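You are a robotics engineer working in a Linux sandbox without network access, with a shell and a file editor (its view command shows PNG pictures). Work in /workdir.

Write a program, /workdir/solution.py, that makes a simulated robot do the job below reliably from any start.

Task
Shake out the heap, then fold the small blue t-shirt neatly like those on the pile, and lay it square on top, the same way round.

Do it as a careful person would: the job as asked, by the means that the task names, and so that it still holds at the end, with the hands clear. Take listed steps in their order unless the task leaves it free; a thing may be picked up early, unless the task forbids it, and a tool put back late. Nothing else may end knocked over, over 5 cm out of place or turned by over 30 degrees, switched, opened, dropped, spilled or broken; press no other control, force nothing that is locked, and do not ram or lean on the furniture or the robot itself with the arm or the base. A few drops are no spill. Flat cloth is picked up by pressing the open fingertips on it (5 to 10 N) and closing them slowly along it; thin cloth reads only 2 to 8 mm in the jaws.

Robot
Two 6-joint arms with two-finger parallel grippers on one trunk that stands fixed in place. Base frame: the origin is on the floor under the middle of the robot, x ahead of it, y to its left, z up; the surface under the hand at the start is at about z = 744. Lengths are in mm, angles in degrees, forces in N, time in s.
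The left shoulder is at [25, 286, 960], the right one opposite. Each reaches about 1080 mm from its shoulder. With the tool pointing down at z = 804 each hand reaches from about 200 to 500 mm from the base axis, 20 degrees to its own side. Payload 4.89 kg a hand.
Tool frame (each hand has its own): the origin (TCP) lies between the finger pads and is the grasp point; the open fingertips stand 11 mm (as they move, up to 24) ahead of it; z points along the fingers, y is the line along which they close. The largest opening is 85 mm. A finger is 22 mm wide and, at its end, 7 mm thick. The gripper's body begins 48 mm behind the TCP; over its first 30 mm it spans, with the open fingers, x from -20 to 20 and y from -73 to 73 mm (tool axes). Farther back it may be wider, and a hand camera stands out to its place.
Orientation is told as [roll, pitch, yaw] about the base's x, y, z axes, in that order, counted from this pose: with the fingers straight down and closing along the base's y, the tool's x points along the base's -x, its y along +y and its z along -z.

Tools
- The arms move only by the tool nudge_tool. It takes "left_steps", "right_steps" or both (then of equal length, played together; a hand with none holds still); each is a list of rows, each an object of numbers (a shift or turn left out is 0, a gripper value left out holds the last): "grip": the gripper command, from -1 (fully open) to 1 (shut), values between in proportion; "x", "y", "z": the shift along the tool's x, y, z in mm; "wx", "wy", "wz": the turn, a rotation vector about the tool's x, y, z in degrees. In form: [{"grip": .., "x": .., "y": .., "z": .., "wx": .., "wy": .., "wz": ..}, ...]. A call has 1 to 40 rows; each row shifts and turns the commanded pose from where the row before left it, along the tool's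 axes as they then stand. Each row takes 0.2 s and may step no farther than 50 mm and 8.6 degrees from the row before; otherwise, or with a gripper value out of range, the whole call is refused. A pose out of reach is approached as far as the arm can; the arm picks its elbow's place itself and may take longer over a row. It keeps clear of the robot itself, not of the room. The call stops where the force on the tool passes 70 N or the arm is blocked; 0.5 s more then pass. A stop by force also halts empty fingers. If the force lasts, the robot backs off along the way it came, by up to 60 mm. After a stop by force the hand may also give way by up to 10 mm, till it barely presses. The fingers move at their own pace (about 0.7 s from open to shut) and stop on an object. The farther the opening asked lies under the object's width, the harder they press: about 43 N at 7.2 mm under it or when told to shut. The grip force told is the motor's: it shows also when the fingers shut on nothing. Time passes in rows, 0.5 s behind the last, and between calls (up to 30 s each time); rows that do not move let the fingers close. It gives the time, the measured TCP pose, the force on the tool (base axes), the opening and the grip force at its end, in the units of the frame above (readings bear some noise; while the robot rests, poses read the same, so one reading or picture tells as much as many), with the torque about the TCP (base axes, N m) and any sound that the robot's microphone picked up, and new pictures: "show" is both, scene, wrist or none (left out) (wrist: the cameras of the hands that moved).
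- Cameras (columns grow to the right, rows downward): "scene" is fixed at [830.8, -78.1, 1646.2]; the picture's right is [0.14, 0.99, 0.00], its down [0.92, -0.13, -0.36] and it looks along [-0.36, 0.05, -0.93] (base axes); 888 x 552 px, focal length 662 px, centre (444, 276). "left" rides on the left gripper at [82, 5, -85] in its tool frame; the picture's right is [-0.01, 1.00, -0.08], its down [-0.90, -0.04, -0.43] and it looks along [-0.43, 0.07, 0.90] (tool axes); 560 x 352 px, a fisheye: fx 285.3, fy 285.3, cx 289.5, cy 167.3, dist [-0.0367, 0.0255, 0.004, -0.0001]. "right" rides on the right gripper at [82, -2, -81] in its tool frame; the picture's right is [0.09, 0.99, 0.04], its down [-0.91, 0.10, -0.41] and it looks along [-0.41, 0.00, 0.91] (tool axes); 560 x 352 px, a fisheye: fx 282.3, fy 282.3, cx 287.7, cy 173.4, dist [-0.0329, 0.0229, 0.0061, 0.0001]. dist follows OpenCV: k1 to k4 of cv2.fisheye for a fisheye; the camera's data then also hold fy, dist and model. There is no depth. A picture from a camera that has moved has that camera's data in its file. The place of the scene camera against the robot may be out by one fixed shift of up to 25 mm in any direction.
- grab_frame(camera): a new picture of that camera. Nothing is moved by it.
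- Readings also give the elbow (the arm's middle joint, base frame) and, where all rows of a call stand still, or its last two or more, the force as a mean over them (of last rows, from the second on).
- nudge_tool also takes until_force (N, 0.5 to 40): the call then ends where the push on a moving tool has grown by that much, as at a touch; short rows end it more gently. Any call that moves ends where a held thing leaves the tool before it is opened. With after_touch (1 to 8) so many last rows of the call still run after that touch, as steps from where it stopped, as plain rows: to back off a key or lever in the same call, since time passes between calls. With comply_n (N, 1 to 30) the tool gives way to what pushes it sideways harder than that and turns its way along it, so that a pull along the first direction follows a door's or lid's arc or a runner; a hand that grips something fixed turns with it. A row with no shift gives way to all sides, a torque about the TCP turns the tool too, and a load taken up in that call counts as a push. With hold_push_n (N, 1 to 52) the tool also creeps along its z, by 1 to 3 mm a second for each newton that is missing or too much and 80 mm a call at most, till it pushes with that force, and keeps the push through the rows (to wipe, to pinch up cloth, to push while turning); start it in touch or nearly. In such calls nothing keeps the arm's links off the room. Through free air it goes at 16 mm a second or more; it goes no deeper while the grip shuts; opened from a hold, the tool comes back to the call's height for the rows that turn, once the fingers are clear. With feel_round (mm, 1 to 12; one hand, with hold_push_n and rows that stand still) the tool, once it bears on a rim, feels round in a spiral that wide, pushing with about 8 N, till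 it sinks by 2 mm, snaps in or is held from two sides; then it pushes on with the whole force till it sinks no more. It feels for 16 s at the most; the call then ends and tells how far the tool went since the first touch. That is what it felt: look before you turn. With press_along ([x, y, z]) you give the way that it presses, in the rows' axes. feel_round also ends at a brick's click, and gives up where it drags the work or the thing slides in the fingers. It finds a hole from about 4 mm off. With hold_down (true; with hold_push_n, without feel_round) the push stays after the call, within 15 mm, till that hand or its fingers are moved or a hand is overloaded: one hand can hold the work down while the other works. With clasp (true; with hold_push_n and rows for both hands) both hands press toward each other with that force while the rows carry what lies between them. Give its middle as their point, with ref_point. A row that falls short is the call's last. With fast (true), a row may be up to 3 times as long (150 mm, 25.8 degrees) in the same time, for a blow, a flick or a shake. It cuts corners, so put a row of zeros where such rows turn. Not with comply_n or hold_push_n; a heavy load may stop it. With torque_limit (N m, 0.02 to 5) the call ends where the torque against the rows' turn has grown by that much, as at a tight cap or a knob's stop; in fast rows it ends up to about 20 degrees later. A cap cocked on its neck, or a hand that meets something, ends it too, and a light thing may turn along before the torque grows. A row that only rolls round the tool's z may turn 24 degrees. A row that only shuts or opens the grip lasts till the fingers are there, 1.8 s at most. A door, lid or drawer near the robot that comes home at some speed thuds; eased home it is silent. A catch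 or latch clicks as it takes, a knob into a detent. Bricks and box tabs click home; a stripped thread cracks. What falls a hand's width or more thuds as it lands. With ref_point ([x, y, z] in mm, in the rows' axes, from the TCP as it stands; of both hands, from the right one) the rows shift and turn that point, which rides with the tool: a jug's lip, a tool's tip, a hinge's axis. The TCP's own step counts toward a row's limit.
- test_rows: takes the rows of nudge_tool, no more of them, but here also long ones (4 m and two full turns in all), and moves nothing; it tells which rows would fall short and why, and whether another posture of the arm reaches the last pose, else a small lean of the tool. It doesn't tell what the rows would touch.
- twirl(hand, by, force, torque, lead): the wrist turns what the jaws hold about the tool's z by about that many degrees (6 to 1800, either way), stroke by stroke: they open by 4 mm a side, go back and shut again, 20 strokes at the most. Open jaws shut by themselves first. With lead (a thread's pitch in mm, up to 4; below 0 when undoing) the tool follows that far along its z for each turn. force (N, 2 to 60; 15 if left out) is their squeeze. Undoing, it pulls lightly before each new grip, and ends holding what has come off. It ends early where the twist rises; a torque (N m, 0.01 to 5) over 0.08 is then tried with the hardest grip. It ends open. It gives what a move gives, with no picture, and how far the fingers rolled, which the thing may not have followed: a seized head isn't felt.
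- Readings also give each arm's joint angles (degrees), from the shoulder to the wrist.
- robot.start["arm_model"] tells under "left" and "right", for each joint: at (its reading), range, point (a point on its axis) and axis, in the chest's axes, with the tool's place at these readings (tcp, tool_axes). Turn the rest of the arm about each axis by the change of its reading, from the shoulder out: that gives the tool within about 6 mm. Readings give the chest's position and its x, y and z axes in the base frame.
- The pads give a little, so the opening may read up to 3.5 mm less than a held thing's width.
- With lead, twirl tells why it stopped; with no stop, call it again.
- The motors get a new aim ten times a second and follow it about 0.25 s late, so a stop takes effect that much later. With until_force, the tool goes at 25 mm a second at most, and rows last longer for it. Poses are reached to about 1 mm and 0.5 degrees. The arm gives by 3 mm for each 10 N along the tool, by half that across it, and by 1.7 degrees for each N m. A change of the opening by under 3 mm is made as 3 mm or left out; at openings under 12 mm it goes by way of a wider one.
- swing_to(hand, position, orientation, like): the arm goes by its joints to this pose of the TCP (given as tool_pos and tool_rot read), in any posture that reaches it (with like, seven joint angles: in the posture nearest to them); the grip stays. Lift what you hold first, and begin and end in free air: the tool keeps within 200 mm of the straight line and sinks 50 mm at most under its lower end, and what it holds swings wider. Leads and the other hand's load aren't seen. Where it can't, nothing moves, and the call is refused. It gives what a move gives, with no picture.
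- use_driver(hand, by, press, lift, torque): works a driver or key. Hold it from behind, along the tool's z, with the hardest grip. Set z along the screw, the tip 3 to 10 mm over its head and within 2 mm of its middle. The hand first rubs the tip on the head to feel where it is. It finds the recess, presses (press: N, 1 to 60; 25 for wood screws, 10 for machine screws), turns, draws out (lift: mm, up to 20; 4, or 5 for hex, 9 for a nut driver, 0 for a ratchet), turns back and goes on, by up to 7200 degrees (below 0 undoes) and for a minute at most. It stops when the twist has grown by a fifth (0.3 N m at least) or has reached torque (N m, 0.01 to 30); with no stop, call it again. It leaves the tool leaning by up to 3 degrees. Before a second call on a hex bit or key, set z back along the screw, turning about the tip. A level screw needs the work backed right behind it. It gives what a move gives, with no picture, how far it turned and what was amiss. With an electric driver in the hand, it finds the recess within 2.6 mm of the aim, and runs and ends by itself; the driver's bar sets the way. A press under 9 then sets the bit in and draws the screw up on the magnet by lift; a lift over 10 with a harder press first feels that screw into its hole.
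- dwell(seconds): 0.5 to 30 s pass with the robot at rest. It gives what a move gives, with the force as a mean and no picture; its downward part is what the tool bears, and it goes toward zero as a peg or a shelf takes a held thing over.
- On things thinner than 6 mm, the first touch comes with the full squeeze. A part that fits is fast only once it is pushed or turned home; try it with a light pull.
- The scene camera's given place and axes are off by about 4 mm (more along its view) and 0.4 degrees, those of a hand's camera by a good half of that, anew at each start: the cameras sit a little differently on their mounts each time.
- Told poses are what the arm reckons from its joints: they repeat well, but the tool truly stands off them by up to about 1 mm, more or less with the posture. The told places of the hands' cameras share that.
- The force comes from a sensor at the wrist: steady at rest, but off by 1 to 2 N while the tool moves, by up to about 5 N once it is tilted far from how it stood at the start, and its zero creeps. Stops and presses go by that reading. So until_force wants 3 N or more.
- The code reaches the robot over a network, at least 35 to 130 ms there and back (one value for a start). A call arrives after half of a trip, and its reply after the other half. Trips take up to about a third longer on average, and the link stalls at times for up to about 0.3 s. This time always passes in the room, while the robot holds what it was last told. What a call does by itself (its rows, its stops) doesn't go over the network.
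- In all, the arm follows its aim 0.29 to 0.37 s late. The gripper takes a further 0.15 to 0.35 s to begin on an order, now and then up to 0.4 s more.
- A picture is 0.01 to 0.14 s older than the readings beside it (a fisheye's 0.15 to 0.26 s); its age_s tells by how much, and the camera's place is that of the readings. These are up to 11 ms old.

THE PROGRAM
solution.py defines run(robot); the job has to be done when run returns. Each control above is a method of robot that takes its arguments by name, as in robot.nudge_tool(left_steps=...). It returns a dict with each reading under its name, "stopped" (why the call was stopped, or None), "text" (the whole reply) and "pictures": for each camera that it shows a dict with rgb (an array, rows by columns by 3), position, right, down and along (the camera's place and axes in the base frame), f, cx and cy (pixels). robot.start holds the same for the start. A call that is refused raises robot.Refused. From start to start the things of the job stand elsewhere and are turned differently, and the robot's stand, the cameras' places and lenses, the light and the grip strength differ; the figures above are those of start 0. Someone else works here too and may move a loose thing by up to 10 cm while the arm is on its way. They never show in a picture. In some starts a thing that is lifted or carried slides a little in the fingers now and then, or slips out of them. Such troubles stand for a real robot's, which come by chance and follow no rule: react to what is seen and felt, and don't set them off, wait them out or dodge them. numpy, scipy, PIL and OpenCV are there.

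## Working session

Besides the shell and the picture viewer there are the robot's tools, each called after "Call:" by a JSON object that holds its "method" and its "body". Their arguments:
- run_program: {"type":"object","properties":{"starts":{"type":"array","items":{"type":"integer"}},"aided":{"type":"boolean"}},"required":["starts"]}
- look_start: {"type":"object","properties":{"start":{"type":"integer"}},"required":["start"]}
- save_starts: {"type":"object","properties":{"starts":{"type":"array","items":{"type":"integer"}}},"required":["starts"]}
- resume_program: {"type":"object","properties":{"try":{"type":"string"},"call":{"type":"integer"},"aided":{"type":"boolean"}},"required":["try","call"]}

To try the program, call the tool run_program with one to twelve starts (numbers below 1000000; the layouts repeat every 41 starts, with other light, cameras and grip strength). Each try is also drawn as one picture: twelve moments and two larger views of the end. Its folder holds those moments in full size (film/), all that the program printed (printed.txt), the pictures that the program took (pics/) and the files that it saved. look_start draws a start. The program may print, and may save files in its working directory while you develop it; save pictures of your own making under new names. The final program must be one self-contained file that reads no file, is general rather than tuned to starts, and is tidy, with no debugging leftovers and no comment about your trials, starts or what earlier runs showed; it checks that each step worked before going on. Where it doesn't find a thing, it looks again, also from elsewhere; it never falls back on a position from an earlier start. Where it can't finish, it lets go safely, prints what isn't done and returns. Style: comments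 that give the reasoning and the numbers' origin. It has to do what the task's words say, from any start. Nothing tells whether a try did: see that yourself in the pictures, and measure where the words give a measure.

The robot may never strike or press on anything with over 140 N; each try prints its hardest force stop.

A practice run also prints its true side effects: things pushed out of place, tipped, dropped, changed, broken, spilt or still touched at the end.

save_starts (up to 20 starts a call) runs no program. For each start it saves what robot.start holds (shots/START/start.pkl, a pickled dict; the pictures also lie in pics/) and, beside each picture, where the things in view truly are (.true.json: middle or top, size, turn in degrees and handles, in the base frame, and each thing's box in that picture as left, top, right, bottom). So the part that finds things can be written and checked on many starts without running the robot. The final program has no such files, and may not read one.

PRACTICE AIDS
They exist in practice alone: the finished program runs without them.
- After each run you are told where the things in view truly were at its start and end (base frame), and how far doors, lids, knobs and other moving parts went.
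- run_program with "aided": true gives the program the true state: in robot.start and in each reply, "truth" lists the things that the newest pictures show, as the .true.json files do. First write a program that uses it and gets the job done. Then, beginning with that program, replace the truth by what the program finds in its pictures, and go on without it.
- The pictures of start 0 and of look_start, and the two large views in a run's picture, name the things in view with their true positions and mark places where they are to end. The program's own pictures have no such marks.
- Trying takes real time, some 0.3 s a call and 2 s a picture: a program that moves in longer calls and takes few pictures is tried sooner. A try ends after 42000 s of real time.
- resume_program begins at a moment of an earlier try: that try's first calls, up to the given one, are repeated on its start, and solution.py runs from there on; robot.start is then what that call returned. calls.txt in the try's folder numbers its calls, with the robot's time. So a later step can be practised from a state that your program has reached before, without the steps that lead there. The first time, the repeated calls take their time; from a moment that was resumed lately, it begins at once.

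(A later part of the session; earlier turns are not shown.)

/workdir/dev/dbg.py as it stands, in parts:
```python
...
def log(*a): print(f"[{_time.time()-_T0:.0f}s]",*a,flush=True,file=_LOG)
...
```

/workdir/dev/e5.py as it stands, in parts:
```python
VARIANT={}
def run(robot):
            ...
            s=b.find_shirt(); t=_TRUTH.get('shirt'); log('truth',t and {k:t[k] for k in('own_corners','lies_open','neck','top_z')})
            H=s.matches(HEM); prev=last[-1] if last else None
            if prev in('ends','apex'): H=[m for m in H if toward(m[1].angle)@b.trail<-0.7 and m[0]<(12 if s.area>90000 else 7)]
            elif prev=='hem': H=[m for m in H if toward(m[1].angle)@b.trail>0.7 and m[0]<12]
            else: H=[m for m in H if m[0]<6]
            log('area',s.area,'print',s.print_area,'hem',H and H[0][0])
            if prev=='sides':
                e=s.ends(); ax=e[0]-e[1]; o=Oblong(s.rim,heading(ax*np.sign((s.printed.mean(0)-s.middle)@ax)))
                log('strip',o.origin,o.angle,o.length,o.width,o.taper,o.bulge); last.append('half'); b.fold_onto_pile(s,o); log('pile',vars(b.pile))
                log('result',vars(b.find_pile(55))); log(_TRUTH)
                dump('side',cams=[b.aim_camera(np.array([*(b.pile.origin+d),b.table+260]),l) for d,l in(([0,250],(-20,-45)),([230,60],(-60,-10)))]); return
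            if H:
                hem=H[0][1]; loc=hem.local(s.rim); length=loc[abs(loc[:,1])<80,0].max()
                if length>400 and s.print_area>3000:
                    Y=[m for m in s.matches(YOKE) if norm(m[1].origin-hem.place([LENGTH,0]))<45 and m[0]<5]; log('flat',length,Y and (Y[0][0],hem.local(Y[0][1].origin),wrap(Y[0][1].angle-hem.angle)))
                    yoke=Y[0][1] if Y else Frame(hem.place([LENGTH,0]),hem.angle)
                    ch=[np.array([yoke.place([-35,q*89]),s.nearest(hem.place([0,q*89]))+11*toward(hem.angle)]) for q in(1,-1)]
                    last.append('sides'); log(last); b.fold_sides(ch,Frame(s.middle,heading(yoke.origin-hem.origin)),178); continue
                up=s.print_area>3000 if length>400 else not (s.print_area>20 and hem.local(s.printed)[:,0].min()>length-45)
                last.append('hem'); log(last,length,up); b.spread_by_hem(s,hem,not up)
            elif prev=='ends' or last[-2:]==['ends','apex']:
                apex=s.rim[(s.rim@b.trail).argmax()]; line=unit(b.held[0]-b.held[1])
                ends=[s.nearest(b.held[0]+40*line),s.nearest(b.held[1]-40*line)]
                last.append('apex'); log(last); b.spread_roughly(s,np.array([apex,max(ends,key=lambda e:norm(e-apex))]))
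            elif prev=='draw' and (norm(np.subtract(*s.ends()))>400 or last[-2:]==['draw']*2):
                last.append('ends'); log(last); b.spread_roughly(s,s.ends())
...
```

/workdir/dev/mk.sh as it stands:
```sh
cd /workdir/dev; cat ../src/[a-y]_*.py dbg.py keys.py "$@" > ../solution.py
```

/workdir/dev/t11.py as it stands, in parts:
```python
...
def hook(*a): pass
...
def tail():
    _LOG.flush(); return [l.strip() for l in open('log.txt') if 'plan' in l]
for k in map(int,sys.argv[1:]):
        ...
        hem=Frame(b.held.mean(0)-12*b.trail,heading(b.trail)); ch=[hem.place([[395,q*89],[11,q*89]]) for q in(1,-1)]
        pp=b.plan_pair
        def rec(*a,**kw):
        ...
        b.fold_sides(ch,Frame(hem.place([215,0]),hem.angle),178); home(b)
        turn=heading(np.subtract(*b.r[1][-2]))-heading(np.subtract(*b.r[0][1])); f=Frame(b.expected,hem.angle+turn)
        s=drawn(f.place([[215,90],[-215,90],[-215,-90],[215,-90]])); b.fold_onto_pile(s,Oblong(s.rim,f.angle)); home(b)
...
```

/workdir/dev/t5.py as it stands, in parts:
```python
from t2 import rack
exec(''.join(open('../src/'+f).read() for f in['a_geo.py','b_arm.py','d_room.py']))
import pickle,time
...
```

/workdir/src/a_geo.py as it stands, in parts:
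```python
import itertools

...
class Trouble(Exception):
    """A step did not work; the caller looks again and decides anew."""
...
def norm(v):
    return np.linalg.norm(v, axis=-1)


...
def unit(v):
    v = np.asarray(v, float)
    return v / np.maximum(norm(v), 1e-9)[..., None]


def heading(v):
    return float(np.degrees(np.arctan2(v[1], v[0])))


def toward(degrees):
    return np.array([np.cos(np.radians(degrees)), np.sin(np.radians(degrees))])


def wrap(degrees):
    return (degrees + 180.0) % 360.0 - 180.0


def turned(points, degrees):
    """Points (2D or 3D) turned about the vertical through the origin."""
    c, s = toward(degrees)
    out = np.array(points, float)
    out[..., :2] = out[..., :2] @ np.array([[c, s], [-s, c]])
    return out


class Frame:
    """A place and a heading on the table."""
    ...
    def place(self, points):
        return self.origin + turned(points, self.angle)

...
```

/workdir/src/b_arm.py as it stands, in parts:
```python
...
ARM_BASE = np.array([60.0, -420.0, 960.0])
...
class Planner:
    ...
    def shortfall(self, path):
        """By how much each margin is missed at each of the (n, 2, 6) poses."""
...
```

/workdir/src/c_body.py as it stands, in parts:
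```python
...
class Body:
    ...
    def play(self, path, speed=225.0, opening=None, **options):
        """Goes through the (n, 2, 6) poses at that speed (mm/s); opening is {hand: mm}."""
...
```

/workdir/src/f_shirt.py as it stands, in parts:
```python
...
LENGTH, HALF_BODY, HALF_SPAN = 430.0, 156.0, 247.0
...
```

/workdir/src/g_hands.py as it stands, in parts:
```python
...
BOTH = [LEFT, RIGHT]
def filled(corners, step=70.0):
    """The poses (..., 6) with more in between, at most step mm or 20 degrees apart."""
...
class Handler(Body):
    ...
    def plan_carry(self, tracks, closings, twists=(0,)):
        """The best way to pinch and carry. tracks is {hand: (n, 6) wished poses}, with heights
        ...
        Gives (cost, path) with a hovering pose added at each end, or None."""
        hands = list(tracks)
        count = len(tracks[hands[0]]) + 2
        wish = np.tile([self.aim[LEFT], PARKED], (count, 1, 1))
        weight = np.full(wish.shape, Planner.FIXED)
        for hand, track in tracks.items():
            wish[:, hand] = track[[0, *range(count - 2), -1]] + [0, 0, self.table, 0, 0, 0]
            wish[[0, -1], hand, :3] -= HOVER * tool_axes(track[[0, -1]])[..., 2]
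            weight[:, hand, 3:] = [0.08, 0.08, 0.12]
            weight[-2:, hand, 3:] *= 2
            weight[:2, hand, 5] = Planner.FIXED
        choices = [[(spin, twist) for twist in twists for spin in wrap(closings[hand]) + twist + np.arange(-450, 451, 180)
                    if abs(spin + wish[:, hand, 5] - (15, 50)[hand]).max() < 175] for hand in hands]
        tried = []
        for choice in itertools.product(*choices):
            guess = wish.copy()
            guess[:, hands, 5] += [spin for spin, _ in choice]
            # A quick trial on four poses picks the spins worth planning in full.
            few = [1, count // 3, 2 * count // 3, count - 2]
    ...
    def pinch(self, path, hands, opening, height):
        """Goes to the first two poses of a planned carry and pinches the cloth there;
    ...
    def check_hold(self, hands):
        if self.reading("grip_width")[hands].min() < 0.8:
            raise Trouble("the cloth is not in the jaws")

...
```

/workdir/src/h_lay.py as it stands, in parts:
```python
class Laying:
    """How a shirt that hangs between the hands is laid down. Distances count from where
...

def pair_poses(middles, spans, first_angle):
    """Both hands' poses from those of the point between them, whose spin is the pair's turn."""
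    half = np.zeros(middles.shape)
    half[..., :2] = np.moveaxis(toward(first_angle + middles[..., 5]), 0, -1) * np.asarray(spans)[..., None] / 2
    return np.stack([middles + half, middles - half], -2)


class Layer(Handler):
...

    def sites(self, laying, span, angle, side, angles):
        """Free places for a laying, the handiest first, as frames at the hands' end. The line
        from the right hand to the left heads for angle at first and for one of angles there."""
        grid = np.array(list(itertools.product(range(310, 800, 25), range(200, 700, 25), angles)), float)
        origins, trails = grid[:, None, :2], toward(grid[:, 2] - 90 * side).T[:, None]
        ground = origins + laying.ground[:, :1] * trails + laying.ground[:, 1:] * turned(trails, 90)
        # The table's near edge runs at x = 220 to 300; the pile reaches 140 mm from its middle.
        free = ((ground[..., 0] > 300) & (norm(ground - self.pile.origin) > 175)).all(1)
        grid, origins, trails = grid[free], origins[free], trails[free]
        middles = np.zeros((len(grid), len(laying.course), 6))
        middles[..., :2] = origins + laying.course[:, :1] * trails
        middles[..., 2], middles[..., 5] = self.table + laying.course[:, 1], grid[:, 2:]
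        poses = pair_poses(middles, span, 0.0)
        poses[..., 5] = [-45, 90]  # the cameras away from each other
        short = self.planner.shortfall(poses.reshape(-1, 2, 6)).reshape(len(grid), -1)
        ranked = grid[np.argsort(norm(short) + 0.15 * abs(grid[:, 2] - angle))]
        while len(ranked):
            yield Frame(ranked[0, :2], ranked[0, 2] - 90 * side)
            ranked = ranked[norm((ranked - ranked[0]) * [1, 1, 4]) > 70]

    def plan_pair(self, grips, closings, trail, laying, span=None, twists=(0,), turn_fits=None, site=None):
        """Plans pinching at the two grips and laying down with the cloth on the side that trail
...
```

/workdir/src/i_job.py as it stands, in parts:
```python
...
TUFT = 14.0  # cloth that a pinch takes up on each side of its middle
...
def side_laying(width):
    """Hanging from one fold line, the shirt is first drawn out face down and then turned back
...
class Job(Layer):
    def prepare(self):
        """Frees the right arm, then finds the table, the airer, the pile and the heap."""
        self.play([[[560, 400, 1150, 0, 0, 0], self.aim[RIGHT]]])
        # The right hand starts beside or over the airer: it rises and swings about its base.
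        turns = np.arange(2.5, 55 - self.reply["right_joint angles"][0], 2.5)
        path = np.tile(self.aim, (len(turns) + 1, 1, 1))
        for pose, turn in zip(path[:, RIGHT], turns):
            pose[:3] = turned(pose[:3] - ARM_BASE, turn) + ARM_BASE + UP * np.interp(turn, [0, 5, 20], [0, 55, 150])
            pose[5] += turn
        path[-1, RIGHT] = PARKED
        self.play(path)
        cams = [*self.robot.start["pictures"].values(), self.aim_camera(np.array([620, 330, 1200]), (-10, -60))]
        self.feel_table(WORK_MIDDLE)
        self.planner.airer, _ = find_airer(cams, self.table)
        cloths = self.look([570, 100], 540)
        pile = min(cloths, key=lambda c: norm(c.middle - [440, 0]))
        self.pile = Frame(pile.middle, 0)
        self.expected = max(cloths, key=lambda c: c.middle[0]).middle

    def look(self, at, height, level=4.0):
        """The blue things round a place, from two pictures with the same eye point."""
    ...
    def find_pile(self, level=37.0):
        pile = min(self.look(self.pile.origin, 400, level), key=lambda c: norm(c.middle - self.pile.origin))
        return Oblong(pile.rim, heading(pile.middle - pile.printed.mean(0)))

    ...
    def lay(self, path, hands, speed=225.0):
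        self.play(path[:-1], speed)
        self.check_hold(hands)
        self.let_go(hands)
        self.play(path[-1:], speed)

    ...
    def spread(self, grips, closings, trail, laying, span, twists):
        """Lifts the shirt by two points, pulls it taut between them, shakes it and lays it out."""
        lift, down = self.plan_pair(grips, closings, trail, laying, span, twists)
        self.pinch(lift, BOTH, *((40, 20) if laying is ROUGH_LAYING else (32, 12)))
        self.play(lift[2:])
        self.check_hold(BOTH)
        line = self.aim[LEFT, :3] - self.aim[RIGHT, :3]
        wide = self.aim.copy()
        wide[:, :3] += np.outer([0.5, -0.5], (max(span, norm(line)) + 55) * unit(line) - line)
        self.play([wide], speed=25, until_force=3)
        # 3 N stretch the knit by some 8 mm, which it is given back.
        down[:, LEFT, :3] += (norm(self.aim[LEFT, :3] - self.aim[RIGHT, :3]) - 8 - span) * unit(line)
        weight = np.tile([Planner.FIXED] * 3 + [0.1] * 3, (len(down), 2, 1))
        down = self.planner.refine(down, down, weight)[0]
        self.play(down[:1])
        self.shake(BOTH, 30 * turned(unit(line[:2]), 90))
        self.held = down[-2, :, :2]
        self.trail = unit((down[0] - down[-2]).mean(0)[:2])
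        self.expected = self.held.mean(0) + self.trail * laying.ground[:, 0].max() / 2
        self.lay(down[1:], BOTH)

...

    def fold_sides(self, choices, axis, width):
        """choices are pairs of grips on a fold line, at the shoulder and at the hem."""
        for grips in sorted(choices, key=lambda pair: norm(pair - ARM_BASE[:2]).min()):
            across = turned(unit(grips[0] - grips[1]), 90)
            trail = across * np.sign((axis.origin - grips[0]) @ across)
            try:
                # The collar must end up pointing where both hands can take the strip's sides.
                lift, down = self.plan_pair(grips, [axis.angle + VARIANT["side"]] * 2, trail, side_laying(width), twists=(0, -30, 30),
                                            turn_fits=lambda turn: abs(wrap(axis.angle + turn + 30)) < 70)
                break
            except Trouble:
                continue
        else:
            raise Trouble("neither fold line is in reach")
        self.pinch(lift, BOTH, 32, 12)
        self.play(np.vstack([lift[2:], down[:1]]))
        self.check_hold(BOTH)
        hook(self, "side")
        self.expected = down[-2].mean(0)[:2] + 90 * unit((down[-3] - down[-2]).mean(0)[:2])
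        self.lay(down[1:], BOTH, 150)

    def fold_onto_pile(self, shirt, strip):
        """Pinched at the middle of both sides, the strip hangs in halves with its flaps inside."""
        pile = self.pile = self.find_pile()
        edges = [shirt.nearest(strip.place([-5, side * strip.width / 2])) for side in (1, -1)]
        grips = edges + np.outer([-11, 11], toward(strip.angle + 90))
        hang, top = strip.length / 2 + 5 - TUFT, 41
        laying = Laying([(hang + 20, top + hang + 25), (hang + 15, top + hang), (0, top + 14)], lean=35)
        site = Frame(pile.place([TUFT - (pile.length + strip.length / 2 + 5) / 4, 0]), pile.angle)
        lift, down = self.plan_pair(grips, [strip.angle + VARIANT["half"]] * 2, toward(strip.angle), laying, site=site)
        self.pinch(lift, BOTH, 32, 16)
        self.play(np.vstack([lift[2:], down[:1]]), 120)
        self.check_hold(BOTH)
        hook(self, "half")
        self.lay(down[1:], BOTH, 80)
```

```bash
cd /workdir/src; python3 - <<'EOF'
s=open('g_hands.py').read()
s=s.replace("""            weight[:, hand, 3:] = [0.08, 0.08, 0.12]
            weight[-2:, hand, 3:] *= 2
""","""            weight[:, hand, 3:] = [0.04, 0.04, 0.08]  # in the air the hands may lean as they need
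            weight[[1, -2], hand, 3:] = [0.18, 0.18, 0.3]
""")
open('g_hands.py','w').write(s)
s=open('h_lay.py').read()
i=s.index('    def sites(')
s=s[:i]+'''    def sites(self, laying, span, angle, side, turn):
        """Free places for a laying, the handiest first, as frames at the hands' end. The line
        from the right hand to the left heads for angle at first and should turn by about turn."""
        grid = np.array(list(itertools.product(range(310, 800, 25), range(200, 700, 25), range(0, 151, 10))), float)
        origins, trails = grid[:, None, :2], toward(grid[:, 2] - 90 * side).T[:, None]
        ground = origins + laying.ground[:, :1] * trails + laying.ground[:, 1:] * turned(trails, 90)
        # The table's near edge runs at x = 220 to 300; the pile reaches 140 mm from its middle.
        free = ((ground[..., 0] > 300) & (norm(ground - self.pile.origin) > 170)).all(1)
        grid, origins, trails = grid[free], origins[free], trails[free]
        middles = np.zeros((len(grid), len(laying.course), 6))
        middles[..., :2] = origins + laying.course[:, :1] * trails
        middles[..., 2], middles[..., 5] = self.table + laying.course[:, 1], grid[:, 2:]
        poses = pair_poses(middles, span, 0.0)
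        poses[..., 5] = [-45, 90]  # the cameras away from each other
        short = self.planner.shortfall(poses.reshape(-1, 2, 6)).reshape(len(grid), -1)
        far = np.maximum(norm(grid[:, :2] - ARM_BASE[:2]) - 900, 0)  # the right hand has to come back to it
        ranked = grid[np.argsort(0.5 * norm(short) + 0.3 * far + 0.4 * abs(wrap(grid[:, 2] - angle - turn)))]
        while len(ranked):
            yield Frame(ranked[0, :2], ranked[0, 2] - 90 * side)
            ranked = ranked[norm((ranked - ranked[0]) * [1, 1, 4]) > 70]

    def pair_plans(self, grips, closings, trail, laying, twists, span=None, turn=0.0, site=None):
        """Ways to pinch at the two grips and to lay down with the cloth on the side that trail
        now points to. span is the hands' distance by then, if they are to pull the cloth taut."""
        for order in ([0, 1], [1, 0]):
            left, right = np.array(grips)[order]
            angle, apart = 85 + wrap(heading(left - right) - 85), norm(left - right)
            if abs(angle - 85) > 120:  # the arms would cross
                continue
            side = np.sign(trail @ toward(angle - 90))
            for frame in [site] if site else itertools.islice(self.sites(laying, span or apart, angle, side, turn), 4):
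                swing = 85 + wrap(frame.angle + 90 * side - 85) - angle
                course = np.array([[*frame.place([d, 0]), h, 0, 0, swing] for d, h in laying.course])
                course[-1, 3:5] = laying.lean * toward(frame.angle)
                start = np.array([*(left + right) / 2, 0, 0, 0, 0])
                # Rising over the cloth peels it off the table instead of dragging it.
                top = np.array([*start[:2] + np.clip((course[0, :2] - start[:2]) @ trail, 0, 200) * trail,
                                course[0, 2], 0, 0, 0])
                lift = filled([start, course[0]] if span else [start, top, course[0]])
                middles = np.vstack([lift, filled(course)[1:]])
                poses = pair_poses(middles, np.where(np.arange(len(middles)) < len(lift), apart, span or apart), angle)
                plan = self.plan_carry({h: poses[:, h] for h in BOTH}, {h: closings[order[h]] for h in BOTH}, twists)
                if plan:
                    yield Carry(plan[0], plan[1][:len(lift) + 1], plan[1][len(lift) + 1:], frame, swing)


def cheapest(plans):
    plan = min(plans, key=lambda plan: plan.cost, default=None)
    if plan is None:
        raise Trouble("the shirt is out of the two hands' reach")
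    return plan


'''
s=s.replace('def pair_poses(','''# A planned two-handed carry: its poses up to hanging over the site and from there, and the cloth's turn.
Carry = collections.namedtuple("Carry", "cost lift down site turn")


def pair_poses(''')
open('h_lay.py','w').write(s)
s=open('a_geo.py').read().replace('import itertools','import collections\nimport itertools'); open('a_geo.py','w').write(s)
s=open('i_job.py').read()
s=s.replace("        lift, down = self.plan_pair(grips, closings, trail, laying, span, twists)\n","        _, lift, down, site, _ = cheapest(self.pair_plans(grips, closings, trail, laying, twists, span))\n")
s=s.replace("self.trail = unit((down[0] - down[-2]).mean(0)[:2])","self.trail = toward(site.angle)")
i=s.index('    def fold_sides(')
s=s[:i]+'''    def fold_sides(self, choices, axis, width):
        """choices are pairs of grips on a fold line, at the shoulder and at the hem."""
        plans = []
        for grips in choices:
            across = turned(unit(grips[0] - grips[1]), 90)
            trail = across * np.sign((axis.origin - grips[0]) @ across)
            plans += self.pair_plans(grips, [axis.angle + VARIANT["side"]] * 2, trail, side_laying(width),
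                                     (0, -25, 25), turn=40 - axis.angle)
        whole = []
        for plan in sorted(plans, key=lambda plan: plan.cost):  # the strip has to be taken up again
            strip = Frame(plan.site.place([width / 2 - TUFT, 0]), axis.angle + plan.turn)
            whole += [plan._replace(cost=plan.cost + after.cost) for after in self.pile_plans(strip, LENGTH, width)]
            if len(whole) > 3:
                break
        plan = self.last_plan = cheapest(whole)
        self.pinch(plan.lift, BOTH, 32, 12)
        self.expected = plan.site.place([width / 2, 0])
        self.play(np.vstack([plan.lift[2:], plan.down[:1]]))
        self.check_hold(BOTH)
        hook(self, "side")
        self.lay(plan.down[1:], BOTH, 150)

    def pile_plans(self, strip, length, width):
        grips = strip.place([[-5, width / 2 - 11], [-5, 11 - width / 2]])
        hang, top = length / 2 + 5 - TUFT, 41
        laying = Laying([(hang + 20, top + hang + 25), (hang + 15, top + hang), (0, top + 14)], lean=35)
        site = Frame(self.pile.place([TUFT - (self.pile.length + length / 2 + 5) / 4, 0]), self.pile.angle)
        return self.pair_plans(grips, [strip.angle + VARIANT["half"]] * 2, toward(strip.angle), laying,
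                               (0, -20, 20), site=site)

    def fold_onto_pile(self, strip):
        """Pinched at the middle of both sides, the strip hangs in halves with its flaps inside."""
        self.pile = self.find_pile()
        plan = self.last_plan = cheapest(self.pile_plans(strip, strip.length, strip.width))
        self.pinch(plan.lift, BOTH, 32, 16)
        self.play(np.vstack([plan.lift[2:], plan.down[:1]]), 120)
        self.check_hold(BOTH)
        hook(self, "half")
        self.lay(plan.down[1:], BOTH, 80)


'''
s=s.replace("        self.expected = max(cloths, key=lambda c: c.middle[0]).middle\n","        self.expected = max(cloths, key=lambda c: c.middle[0]).middle\n        self.pile = self.find_pile()\n")
open('i_job.py','w').write(s)
EOF
cd ../dev; sed -i 's/b.fold_onto_pile(s,o)/b.fold_onto_pile(o)/' e5.py
cat >> dbg.py <<'EOF'
_ch=cheapest
def cheapest(plans):
    p=_ch(plans); log('CHOSEN',round(p.cost),p.lift[1][:,[0,1,3,4,5]].round().astype(int).tolist(),p.down[-2][:,[0,1,3,4,5]].round().astype(int).tolist(),'turn',round(p.turn)); return p
EOF
python3 - <<'EOF'
s=open('t11.py').read()
s=s.replace("if 'plan' in l","if 'CHOSEN' in l")
i=s.index("        pp=b.plan_pair"); j=s.index("        b.fold_sides")
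s=s[:i]+s[j:]
s=s.replace("turn=heading(np.subtract(*b.r[1][-2]))-heading(np.subtract(*b.r[0][1]))","turn=b.last_plan.turn").replace("fold_onto_pile(s,","fold_onto_pile(")
open('t11.py','w').write(s)
EOF
sh mk.sh e5.py; export OMP_NUM_THREADS=1 OPENBLAS_NUM_THREADS=1; time python3 t11.py 8 9 10 7 0| cut -c1-200
```

```text
--- 8 0 {'side': 90, 'half': 0}
[7s] CHOSEN 14 [[481, 748, 0, 0, 2], [490, 342, 0, 0, -2]] [[646, 669, 0, 0, 11], [724, 231, 11, -6, 7]] turn 9
[14s] CHOSEN 164 [[375, 544, 0, -1, 100], [424, 257, 0, -1, 100]] [[310, 542, 24, -38, 90], [310, 258, 30, 8, 89]] turn -10
[47s] CHOSEN 156 [[693, 324, 5, 0, 0], [309, 324, -6, 0, 180]] [[749, 308, -3, 31, 10], [371, 242, -9, 34, 190]] turn 10
[49s] CHOSEN 137 [[526, 439, 1, -7, -80], [553, 284, 0, -1, 120]] [[319, 139, 24, 3, -87], [325, -19, 48, -5, 113]] turn -8 102.6
--- 8 1 {'side': 90, 'half': 0}
[55s] CHOSEN 14 [[481, 748, 0, 0, 2], [490, 342, 0, 0, -2]] [[646, 669, 0, 0, 11], [724, 231, 11, -6, 7]] turn 9
[59s] CHOSEN 103 [[375, 544, 0, 1, -80], [424, 257, 0, 1, 100]] [[760, 565, -29, 6, -100], [710, 285, 8, 6, 80]] turn -20
[88s] CHOSEN 537 [[723, 350, 4, -1, -10], [345, 416, -8, 1, 170]] [[727, 225, 2, 33, 0], [343, 225, -3, 34, 180]] turn 10
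[89s] CHOSEN 1765 [[540, 393, 0, -12, 90], [540, 235, 0, 15, 90]] [[326, -19, 47, -28, -88], [319, 139, -10, -8, -94]] turn -178 110.2
--- 9 0 {'side': 0, 'half': 0}
[94s] CHOSEN 16 [[481, 748, 0, 0, 2], [490, 342, 0, 0, -2]] [[646, 669, 0, 0, 11], [724, 231, 12, -7, 7]] turn 9
[100s] CHOSEN 188 [[375, 544, 0, -1, -80], [424, 257, 0, -1, 100]] [[310, 542, 13, -30, -86], [310, 258, 26, 16, 89]] turn -10
[140s] CHOSEN 260 [[693, 324, 0, 8, 90], [309, 324, 0, 8, 90]] [[774, 258, -1, 32, 100], [396, 192, -8, 32, 100]] turn 10
[142s] CHOSEN 232 [[551, 389, 4, -7, -60], [579, 234, 0, -1, 100]] [[420, 145, 26, -12, -87], [375, -6, 43, -19, 73]] turn -27 100.6
--- 9 1 {'side': 0, 'half': 0}
[147s] CHOSEN 16 [[481, 748, 0, 0, 2], [490, 342, 0, 0, -2]] [[646, 669, 0, 0, 11], [724, 231, 12, -7, 7]] turn 9
[150s] CHOSEN 104 [[375, 544, 0, 1, -80], [424, 257, 0, 1, 100]] [[760, 515, -30, 5, -100], [710, 235, 9, -6, 80]] turn -20
[176s] CHOSEN 221 [[723, 300, 0, 2, 80], [345, 366, 2, 10, 80]] [[535, 617, -27, -2, 180], [535, 233, -21, -5, 180]] turn 100
[178s] CHOSEN 180 [[525, 430, -20, 0, 0], [367, 430, 6, 0, 0]] [[420, 145, 19, -16, 75], [375, -7, 51, -26, 74]] turn 73 105.8
--- 10 0 {'side': 90, 'half': 90}
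[184s] CHOSEN 5 [[481, 748, 0, 0, 2], [490, 342, 0, 0, -2]] [[646, 644, 0, 0, 11], [724, 206, 3, -3, 7]] turn 9
[191s] CHOSEN 147 [[375, 518, 1, -6, 100], [426, 232, 0, -1, 100]] [[360, 590, 38, -30, 80], [310, 310, 19, 22, 77]] turn -20
[229s] CHOSEN 435 [[321, 375, -14, 2, -10], [699, 308, 24, -3, 170]] [[410, 642, 30, -9, -89], [410, 258, 27, 8, 90]] turn -80
[233s] CHOSEN 614 [[421, 455, 0, -4, -90], [579, 455, 0, 29, -90]] [[421, 36, 28, -35, -58], [554, 121, 19, -44, -58]] turn 33 107.0
--- 10 1 {'side': 90, 'half': 90}
TROUBLE the shirt is out of the two hands' reach
[239s] CHOSEN 5 [[481, 748, 0, 0, 2], [490, 342, 0, 0, -2]] [[646, 644, 0, 0, 11], [724, 206, 3, -3, 7]] turn 9
[243s] CHOSEN 59 [[375, 518, 0, -5, -80], [426, 232, 0, 1, 100]] [[760, 490, -30, 5, -100], [710, 210, -1, -2, 80]] turn -20
[286s] CHOSEN 415 [[723, 274, 6, -1, -10], [345, 341, -4, 1, -10]] [[535, 592, -28, -3, 90], [535, 208, -28, -1, 90]] turn 100 78.0
--- 7 0 {'side': 0, 'half': 90}
[296s] CHOSEN 4 [[481, 748, 0, 0, 2], [490, 342, 0, 0, -2]] [[710, 622, 0, 0, 1], [710, 178, 1, -1, -3]] turn -1
[302s] CHOSEN 114 [[420, 545, 0, 0, 90], [421, 255, 0, 1, 90]] [[360, 565, 33, -33, 80], [310, 285, 23, 16, 78]] turn -10
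[331s] CHOSEN 115 [[699, 283, 1, 5, 80], [321, 350, 1, 8, 80]] [[749, 258, -4, 31, 100], [371, 192, -10, 32, 100]] turn 20
[332s] CHOSEN 67 [[526, 389, -12, -3, 10], [553, 234, 19, 4, 10]] [[365, 123, 27, -5, -4], [352, -34, 47, 1, -4]] turn -15 100.2
--- 7 1 {'side': 0, 'half': 90}
[337s] CHOSEN 4 [[481, 748, 0, 0, 2], [490, 342, 0, 0, -2]] [[710, 622, 0, 0, 1], [710, 178, 1, -1, -3]] turn -1
[342s] CHOSEN 45 [[420, 545, 0, 3, -90], [421, 255, 0, 1, 90]] [[784, 459, -27, 11, -110], [686, 191, -10, -1, 70]] turn -20
[370s] CHOSEN 179 [[349, 384, -8, -20, 70], [710, 253, 3, 8, 70]] [[518, 614, 22, 3, -10], [452, 236, 26, 3, -7]] turn -80
[372s] CHOSEN 99 [[494, 419, -1, -9, 80], [649, 391, 4, 22, 80]] [[365, 123, 24, -7, -4], [352, -34, 44, -2, -4]] turn -84 103.8
--- 0 0 {'side': 90, 'half': 0}
[377s] CHOSEN 9 [[481, 748, 0, 0, 2], [490, 342, 0, 0, -2]] [[646, 644, 0, 0, 11], [724, 206, 7, -6, 7]] turn 9
[383s] CHOSEN 168 [[375, 518, 1, -6, 100], [426, 232, 1, -3, 100]] [[409, 509, 31, -38, 70], [311, 241, 30, 12, 69]] turn -30
[409s] CHOSEN 113 [[694, 172, 3, -1, -20], [333, 303, -1, 1, -20]] [[765, 266, -10, 28, 20], [405, 134, -6, 24, 20]] turn 40
[411s] CHOSEN 86 [[523, 356, 3, -9, -70], [577, 207, 0, -1, 110]] [[418, 72, 18, -30, -139], [298, -31, 31, -32, 42]] turn -69 103.2
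--- 0 1 {'side': 90, 'half': 0}
[416s] CHOSEN 9 [[481, 748, 0, 0, 2], [490, 342, 0, 0, -2]] [[646, 644, 0, 0, 11], [724, 206, 7, -6, 7]] turn 9
[421s] CHOSEN 71 [[375, 518, 0, -5, -80], [426, 232, 0, 1, 100]] [[760, 490, -30, 5, -100], [710, 210, 2, -5, 80]] turn -20
[445s] CHOSEN 148 [[723, 274, 5, -1, -10], [345, 341, -5, 1, -10]] [[535, 542, -31, -2, 90], [535, 158, -26, -15, 90]] turn 100
[447s] CHOSEN 103 [[525, 355, -13, 0, 0], [367, 355, 13, 0, 0]] [[418, 72, 10, -35, 42], [298, -31, 38, -30, 43]] turn 41 103.0
real	7m27.466s
user	7m23.323s
sys	0m3.967s
```

Call:
{"method": "run_program", "body": {"starts": [0,1,2,3,4,5,6,7,8,9,10,11], "aided": true}}

```text
start 0: the program ran to its end; ended at 356 s after 212 calls; force stops 0; side effects: none; picture: runs/007_start0/film.png
truly, at the start (base frame, mm): small blue t-shirt middle [744.0, 37.0, 779.0], its own corners (two of the hem, then the upper outer ends) [[754.0, 80.0, 746.0], [770.0, 29.0, 746.0], [745.0, -79.0, 745.0], [689.0, 81.0, 745.0]], the middle of its top edge [741.0, 7.0, 801.0], 18% lying open; guest towel middle [453.0, -498.0, 963.0], its own corners [[451.0, -349.0, 856.0], [432.0, -636.0, 860.0], [454.0, -634.0, 861.0], [472.0, -357.0, 866.0]], 7% lying open; folded small t-shirt middle [420.0, -51.0, 774.0]; folded small t-shirt middle [412.0, -49.0, 754.0]
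truly, at the end (base frame, mm): small blue t-shirt middle [421.0, -61.0, 796.0], its own corners (two of the hem, then the upper outer ends) [[559.0, -72.0, 794.0], [369.0, -180.0, 748.0], [481.0, -139.0, 787.0], [456.0, -113.0, 798.0]], the middle of its top edge [487.0, -132.0, 790.0], 30% lying open; folded small t-shirt middle [419.0, -50.0, 774.0]; folded small t-shirt middle [411.0, -49.0, 754.0]; wash cloth middle [638.0, -411.0, 775.0], its own corners [[642.0, -313.0, 712.0], [613.0, -501.0, 718.0], [651.0, -501.0, 722.0], [651.0, -313.0, 728.0]], 12% lying open

start 1: the program ran to its end; ended at 398 s after 226 calls; force stops 0; side effects: none; picture: runs/007_start1/film.png
truly, at the start (base frame, mm): small blue t-shirt middle [713.0, 82.0, 774.0], its own corners (two of the hem, then the upper outer ends) [[785.0, 93.0, 746.0], [751.0, 104.0, 746.0], [665.0, 23.0, 745.0], [791.0, 13.0, 745.0]], the middle of its top edge [709.0, 59.0, 746.0], 22% lying open; guest towel middle [483.0, -454.0, 963.0], its own corners [[472.0, -306.0, 855.0], [471.0, -594.0, 860.0], [492.0, -591.0, 861.0], [493.0, -312.0, 866.0]], 7% lying open; folded small t-shirt middle [374.0, 0.0, 774.0]; folded small t-shirt middle [369.0, -6.0, 754.0]
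truly, at the end (base frame, mm): small blue t-shirt middle [488.0, 529.0, 758.0], its own corners (two of the hem, then the upper outer ends) [[447.0, 426.0, 745.0], [494.0, 557.0, 748.0], [477.0, 773.0, 748.0], [528.0, 316.0, 752.0]], the middle of its top edge [411.0, 532.0, 762.0], 38% lying open; folded small t-shirt middle [353.0, -6.0, 772.0]; folded small t-shirt middle [368.0, -6.0, 753.0]

start 2: the program ran to its end; ended at 371 s after 210 calls; force stops 0; side effects: none; picture: runs/007_start2/film.png
truly, at the start (base frame, mm): small blue t-shirt middle [730.0, -73.0, 761.0], its own corners (two of the hem, then the upper outer ends) [[680.0, -75.0, 734.0], [729.0, -109.0, 734.0], [774.0, -151.0, 750.0], [740.0, 19.0, 734.0]], the middle of its top edge [811.0, -161.0, 742.0], 22% lying open; guest towel middle [438.0, -517.0, 952.0], its own corners [[441.0, -369.0, 844.0], [413.0, -655.0, 849.0], [435.0, -654.0, 849.0], [462.0, -377.0, 855.0]], 7% lying open; wash cloth middle [626.0, -436.0, 764.0], its own corners [[633.0, -339.0, 700.0], [598.0, -526.0, 706.0], [636.0, -527.0, 711.0], [642.0, -339.0, 717.0]], 12% lying open; hand towel middle [692.0, -587.0, 932.0], its own corners [[705.0, -447.0, 804.0], [670.0, -724.0, 810.0], [681.0, -718.0, 810.0], [711.0, -452.0, 815.0]], 6% lying open; folded small t-shirt middle [414.0, -56.0, 763.0]; folded small t-shirt middle [407.0, -61.0, 743.0]
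truly, at the end (base frame, mm): small blue t-shirt middle [647.0, 439.0, 747.0], its own corners (two of the hem, then the upper outer ends) [[723.0, 206.0, 735.0], [594.0, 270.0, 735.0], [576.0, 500.0, 746.0], [516.0, 465.0, 741.0]], the middle of its top edge [673.0, 628.0, 759.0], 41% lying open; folded small t-shirt middle [414.0, -56.0, 763.0]; folded small t-shirt middle [407.0, -61.0, 743.0]

start 3: the program ran to its end; ended at 396 s after 215 calls; force stops 0; side effects: none; picture: runs/007_start3/film.png
truly, at the start (base frame, mm): small blue t-shirt middle [768.0, 41.0, 777.0], its own corners (two of the hem, then the upper outer ends) [[847.0, 43.0, 747.0], [775.0, 37.0, 747.0], [722.0, 141.0, 747.0], [820.0, -37.0, 747.0]], the middle of its top edge [685.0, 67.0, 750.0], 20% lying open; guest towel middle [502.0, -482.0, 965.0], its own corners [[494.0, -334.0, 857.0], [487.0, -621.0, 861.0], [509.0, -619.0, 862.0], [516.0, -340.0, 867.0]], 7% lying open; hand towel middle [760.0, -533.0, 944.0], its own corners [[763.0, -393.0, 817.0], [748.0, -671.0, 822.0], [759.0, -665.0, 823.0], [770.0, -397.0, 828.0]], 6% lying open; wash cloth middle [684.0, -388.0, 777.0], its own corners [[684.0, -290.0, 713.0], [662.0, -479.0, 719.0], [700.0, -478.0, 723.0], [693.0, -290.0, 729.0]], 12% lying open; folded small t-shirt middle [381.0, -41.0, 775.0]; folded small t-shirt middle [375.0, -47.0, 755.0]
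truly, at the end (base frame, mm): small blue t-shirt middle [559.0, 293.0, 750.0], its own corners (two of the hem, then the upper outer ends) [[420.0, 520.0, 747.0], [314.0, 254.0, 758.0], [616.0, 77.0, 754.0], [744.0, 463.0, 754.0]], the middle of its top edge [733.0, 213.0, 747.0], 89% lying open; folded small t-shirt middle [381.0, -41.0, 775.0]; folded small t-shirt middle [375.0, -47.0, 755.0]
truly, parts that move: brown gift box right inner wall turns from 90 (shut) to 0 (open) degrees: 0 at the start, 0 to 0 on the way, 0 at the end

start 4: the program ran to its end; ended at 317 s after 184 calls; force stops 0; side effects: none; picture: runs/007_start4/film.png
truly, at the start (base frame, mm): small blue t-shirt middle [739.0, 133.0, 775.0], its own corners (two of the hem, then the upper outer ends) [[661.0, 127.0, 745.0], [732.0, 138.0, 745.0], [791.0, 37.0, 744.0], [683.0, 209.0, 744.0]], the middle of its top edge [824.0, 113.0, 748.0], 21% lying open; guest towel middle [501.0, -424.0, 962.0], its own corners [[484.0, -277.0, 854.0], [495.0, -564.0, 859.0], [516.0, -560.0, 860.0], [506.0, -282.0, 865.0]], 7% lying open; hand towel middle [762.0, -459.0, 942.0], its own corners [[756.0, -319.0, 815.0], [758.0, -598.0, 820.0], [768.0, -591.0, 821.0], [763.0, -323.0, 826.0]], 6% lying open; wash cloth middle [676.0, -319.0, 774.0], its own corners [[671.0, -222.0, 711.0], [661.0, -411.0, 717.0], [699.0, -408.0, 721.0], [679.0, -220.0, 727.0]], 12% lying open; face flannel middle [846.0, -543.0, 1236.0], its own corners [[840.0, -418.0, 1168.0], [833.0, -665.0, 1171.0], [861.0, -662.0, 1175.0], [851.0, -418.0, 1177.0]], 11% lying open; folded small t-shirt middle [432.0, 24.0, 773.0]
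truly, at the end (base frame, mm): small blue t-shirt middle [426.0, 42.0, 795.0], its own corners (two of the hem, then the upper outer ends) [[430.0, 154.0, 751.0], [540.0, -22.0, 806.0], [512.0, 60.0, 787.0], [491.0, 111.0, 786.0]], the middle of its top edge [511.0, 112.0, 787.0], 31% lying open; folded small t-shirt middle [431.0, 24.0, 773.0]; folded small t-shirt middle [430.0, 16.0, 753.0]; wash cloth middle [676.0, -319.0, 774.0], its own corners [[671.0, -222.0, 711.0], [661.0, -411.0, 717.0], [699.0, -408.0, 721.0], [679.0, -220.0, 727.0]], 12% lying open

start 5: the program ran to its end; ended at 277 s after 189 calls; force stops 0; side effects: none; picture: runs/007_start5/film.png
truly, at the start (base frame, mm): small blue t-shirt middle [782.0, 85.0, 775.0], its own corners (two of the hem, then the upper outer ends) [[734.0, 104.0, 747.0], [738.0, 80.0, 751.0], [831.0, 8.0, 745.0], [694.0, 74.0, 745.0]], the middle of its top edge [813.0, 87.0, 746.0], 18% lying open; folded small t-shirt middle [445.0, -3.0, 774.0]; folded small t-shirt middle [440.0, -9.0, 754.0]; guest towel middle [575.0, -459.0, 963.0], its own corners [[550.0, -313.0, 856.0], [577.0, -599.0, 860.0], [598.0, -594.0, 861.0], [572.0, -317.0, 866.0]], 7% lying open
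truly, at the end (base frame, mm): small blue t-shirt middle [538.0, 348.0, 750.0], its own corners (two of the hem, then the upper outer ends) [[349.0, 519.0, 754.0], [297.0, 224.0, 748.0], [611.0, 150.0, 745.0], [663.0, 540.0, 748.0]], the middle of its top edge [725.0, 302.0, 747.0], 91% lying open; folded small t-shirt middle [445.0, -3.0, 774.0]

start 6: the program ran to its end; ended at 303 s after 172 calls; force stops 0; side effects: none; picture: runs/007_start6/film.png
truly, at the start (base frame, mm): small blue t-shirt middle [748.0, 152.0, 771.0], its own corners (two of the hem, then the upper outer ends) [[670.0, 142.0, 741.0], [741.0, 155.0, 741.0], [804.0, 57.0, 741.0], [688.0, 225.0, 741.0]], the middle of its top edge [833.0, 135.0, 745.0], 21% lying open; guest towel middle [533.0, -415.0, 959.0], its own corners [[510.0, -268.0, 851.0], [532.0, -555.0, 856.0], [553.0, -550.0, 856.0], [531.0, -273.0, 861.0]], 7% lying open; folded small t-shirt middle [410.0, 43.0, 770.0]; folded small t-shirt middle [409.0, 34.0, 749.0]
truly, at the end (base frame, mm): small blue t-shirt middle [402.0, 53.0, 790.0], its own corners (two of the hem, then the upper outer ends) [[416.0, 162.0, 780.0], [513.0, 14.0, 781.0], [507.0, -6.0, 781.0], [443.0, 118.0, 788.0]], the middle of its top edge [494.0, 125.0, 780.0], 34% lying open; folded small t-shirt middle [409.0, 42.0, 769.0]; folded small t-shirt middle [409.0, 34.0, 749.0]; wash cloth middle [703.0, -303.0, 771.0], its own corners [[694.0, -206.0, 707.0], [692.0, -396.0, 713.0], [729.0, -391.0, 717.0], [702.0, -204.0, 723.0]], 12% lying open

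start 7: the program ran to its end; ended at 321 s after 212 calls; force stops 0; side effects: child pile was pushed out of place; picture: runs/007_start7/film.png
truly, at the start (base frame, mm): small blue t-shirt middle [796.0, 142.0, 774.0], its own corners (two of the hem, then the upper outer ends) [[873.0, 156.0, 744.0], [803.0, 139.0, 744.0], [735.0, 234.0, 744.0], [859.0, 73.0, 744.0]], the middle of its top edge [710.0, 155.0, 748.0], 20% lying open; guest towel middle [614.0, -416.0, 962.0], its own corners [[584.0, -271.0, 854.0], [621.0, -556.0, 859.0], [642.0, -550.0, 859.0], [605.0, -274.0, 864.0]], 7% lying open; folded small t-shirt middle [453.0, 37.0, 773.0]; folded small t-shirt middle [446.0, 32.0, 753.0]
truly, at the end (base frame, mm): small blue t-shirt middle [561.0, 289.0, 750.0], its own corners (two of the hem, then the upper outer ends) [[354.0, 237.0, 744.0], [367.0, 144.0, 744.0], [663.0, 311.0, 750.0], [672.0, 251.0, 744.0]], the middle of its top edge [749.0, 340.0, 744.0], 56% lying open; folded small t-shirt middle [400.0, 12.0, 768.0]

start 8: the program ran to its end; ended at 396 s after 218 calls; force stops 0; side effects: none; picture: runs/007_start8/film.png
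truly, at the start (base frame, mm): small blue t-shirt middle [735.0, 168.0, 773.0], its own corners (two of the hem, then the upper outer ends) [[801.0, 134.0, 739.0], [786.0, 169.0, 739.0], [735.0, 258.0, 739.0], [813.0, 170.0, 739.0]], the middle of its top edge [685.0, 208.0, 764.0], 17% lying open; guest towel middle [547.0, -389.0, 957.0], its own corners [[522.0, -242.0, 849.0], [549.0, -529.0, 853.0], [570.0, -523.0, 854.0], [543.0, -246.0, 859.0]], 7% lying open; folded small t-shirt middle [417.0, 64.0, 767.0]; folded small t-shirt middle [411.0, 59.0, 747.0]
truly, at the end (base frame, mm): small blue t-shirt middle [614.0, 455.0, 742.0], its own corners (two of the hem, then the upper outer ends) [[758.0, 250.0, 766.0], [856.0, 524.0, 754.0], [588.0, 714.0, 743.0], [443.0, 264.0, 747.0]], the middle of its top edge [432.0, 517.0, 743.0], 95% lying open; folded small t-shirt middle [417.0, 64.0, 767.0]

start 9: the program ran to its end; ended at 357 s after 204 calls; force stops 0; side effects: none; picture: runs/007_start9/film.png
truly, at the start (base frame, mm): small blue t-shirt middle [780.0, 129.0, 780.0], its own corners (two of the hem, then the upper outer ends) [[773.0, 86.0, 747.0], [753.0, 135.0, 747.0], [769.0, 245.0, 746.0], [838.0, 90.0, 746.0]], the middle of its top edge [780.0, 159.0, 802.0], 19% lying open; guest towel middle [535.0, -402.0, 964.0], its own corners [[521.0, -255.0, 857.0], [527.0, -542.0, 861.0], [548.0, -538.0, 862.0], [542.0, -260.0, 867.0]], 7% lying open; folded small t-shirt middle [488.0, 42.0, 775.0]; folded small t-shirt middle [480.0, 39.0, 755.0]
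truly, at the end (base frame, mm): small blue t-shirt middle [650.0, 457.0, 754.0], its own corners (two of the hem, then the upper outer ends) [[731.0, 225.0, 747.0], [500.0, 313.0, 750.0], [492.0, 638.0, 755.0], [676.0, 360.0, 765.0]], the middle of its top edge [622.0, 601.0, 763.0], 64% lying open; folded small t-shirt middle [488.0, 42.0, 775.0]; folded small t-shirt middle [480.0, 39.0, 755.0]

start 10: the program ran to its end; ended at 397 s after 210 calls; force stops 0; side effects: none; picture: runs/007_start10/film.png
truly, at the start (base frame, mm): small blue t-shirt middle [757.0, 111.0, 777.0], its own corners (two of the hem, then the upper outer ends) [[764.0, 155.0, 744.0], [784.0, 105.0, 744.0], [769.0, -4.0, 743.0], [699.0, 150.0, 743.0]], the middle of its top edge [757.0, 81.0, 799.0], 18% lying open; folded small t-shirt middle [538.0, -1.0, 772.0]; folded small t-shirt middle [530.0, 1.0, 752.0]; guest towel middle [517.0, -448.0, 961.0], its own corners [[501.0, -300.0, 854.0], [509.0, -588.0, 858.0], [530.0, -584.0, 859.0], [523.0, -305.0, 864.0]], 7% lying open
truly, at the end (base frame, mm): small blue t-shirt middle [613.0, 440.0, 753.0], its own corners (two of the hem, then the upper outer ends) [[727.0, 199.0, 746.0], [542.0, 306.0, 745.0], [487.0, 616.0, 754.0], [519.0, 393.0, 766.0]], the middle of its top edge [644.0, 597.0, 764.0], 59% lying open; folded small t-shirt middle [538.0, -1.0, 772.0]; folded small t-shirt middle [530.0, 1.0, 752.0]

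start 11: the program ran to its end; ended at 382 s after 209 calls; force stops 0; side effects: none; picture: runs/007_start11/film.png
truly, at the start (base frame, mm): small blue t-shirt middle [756.0, 8.0, 775.0], its own corners (two of the hem, then the upper outer ends) [[664.0, 63.0, 748.0], [803.0, -45.0, 747.0], [859.0, -98.0, 756.0], [745.0, 117.0, 747.0]], the middle of its top edge [856.0, -33.0, 748.0], 23% lying open; guest towel middle [458.0, -475.0, 965.0], its own corners [[452.0, -326.0, 857.0], [441.0, -614.0, 862.0], [462.0, -611.0, 863.0], [473.0, -333.0, 868.0]], 7% lying open; hand towel middle [715.0, -529.0, 945.0], its own corners [[720.0, -389.0, 817.0], [701.0, -667.0, 823.0], [711.0, -661.0, 823.0], [726.0, -394.0, 828.0]], 6% lying open; wash cloth middle [640.0, -383.0, 777.0], its own corners [[642.0, -285.0, 714.0], [618.0, -474.0, 719.0], [656.0, -473.0, 724.0], [651.0, -285.0, 730.0]], 12% lying open
truly, at the end (base frame, mm): small blue t-shirt middle [412.0, -24.0, 792.0], its own corners (two of the hem, then the upper outer ends) [[421.0, 55.0, 755.0], [453.0, -119.0, 786.0], [474.0, -119.0, 782.0], [441.0, 79.0, 758.0]], the middle of its top edge [534.0, -36.0, 772.0], 41% lying open; folded small t-shirt middle [385.0, -31.0, 776.0]; folded small t-shirt middle [380.0, -37.0, 756.0]; wash cloth middle [640.0, -383.0, 777.0], its own corners [[642.0, -285.0, 714.0], [618.0, -474.0, 719.0], [656.0, -473.0, 724.0], [651.0, -285.0, 730.0]], 12% lying open
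```

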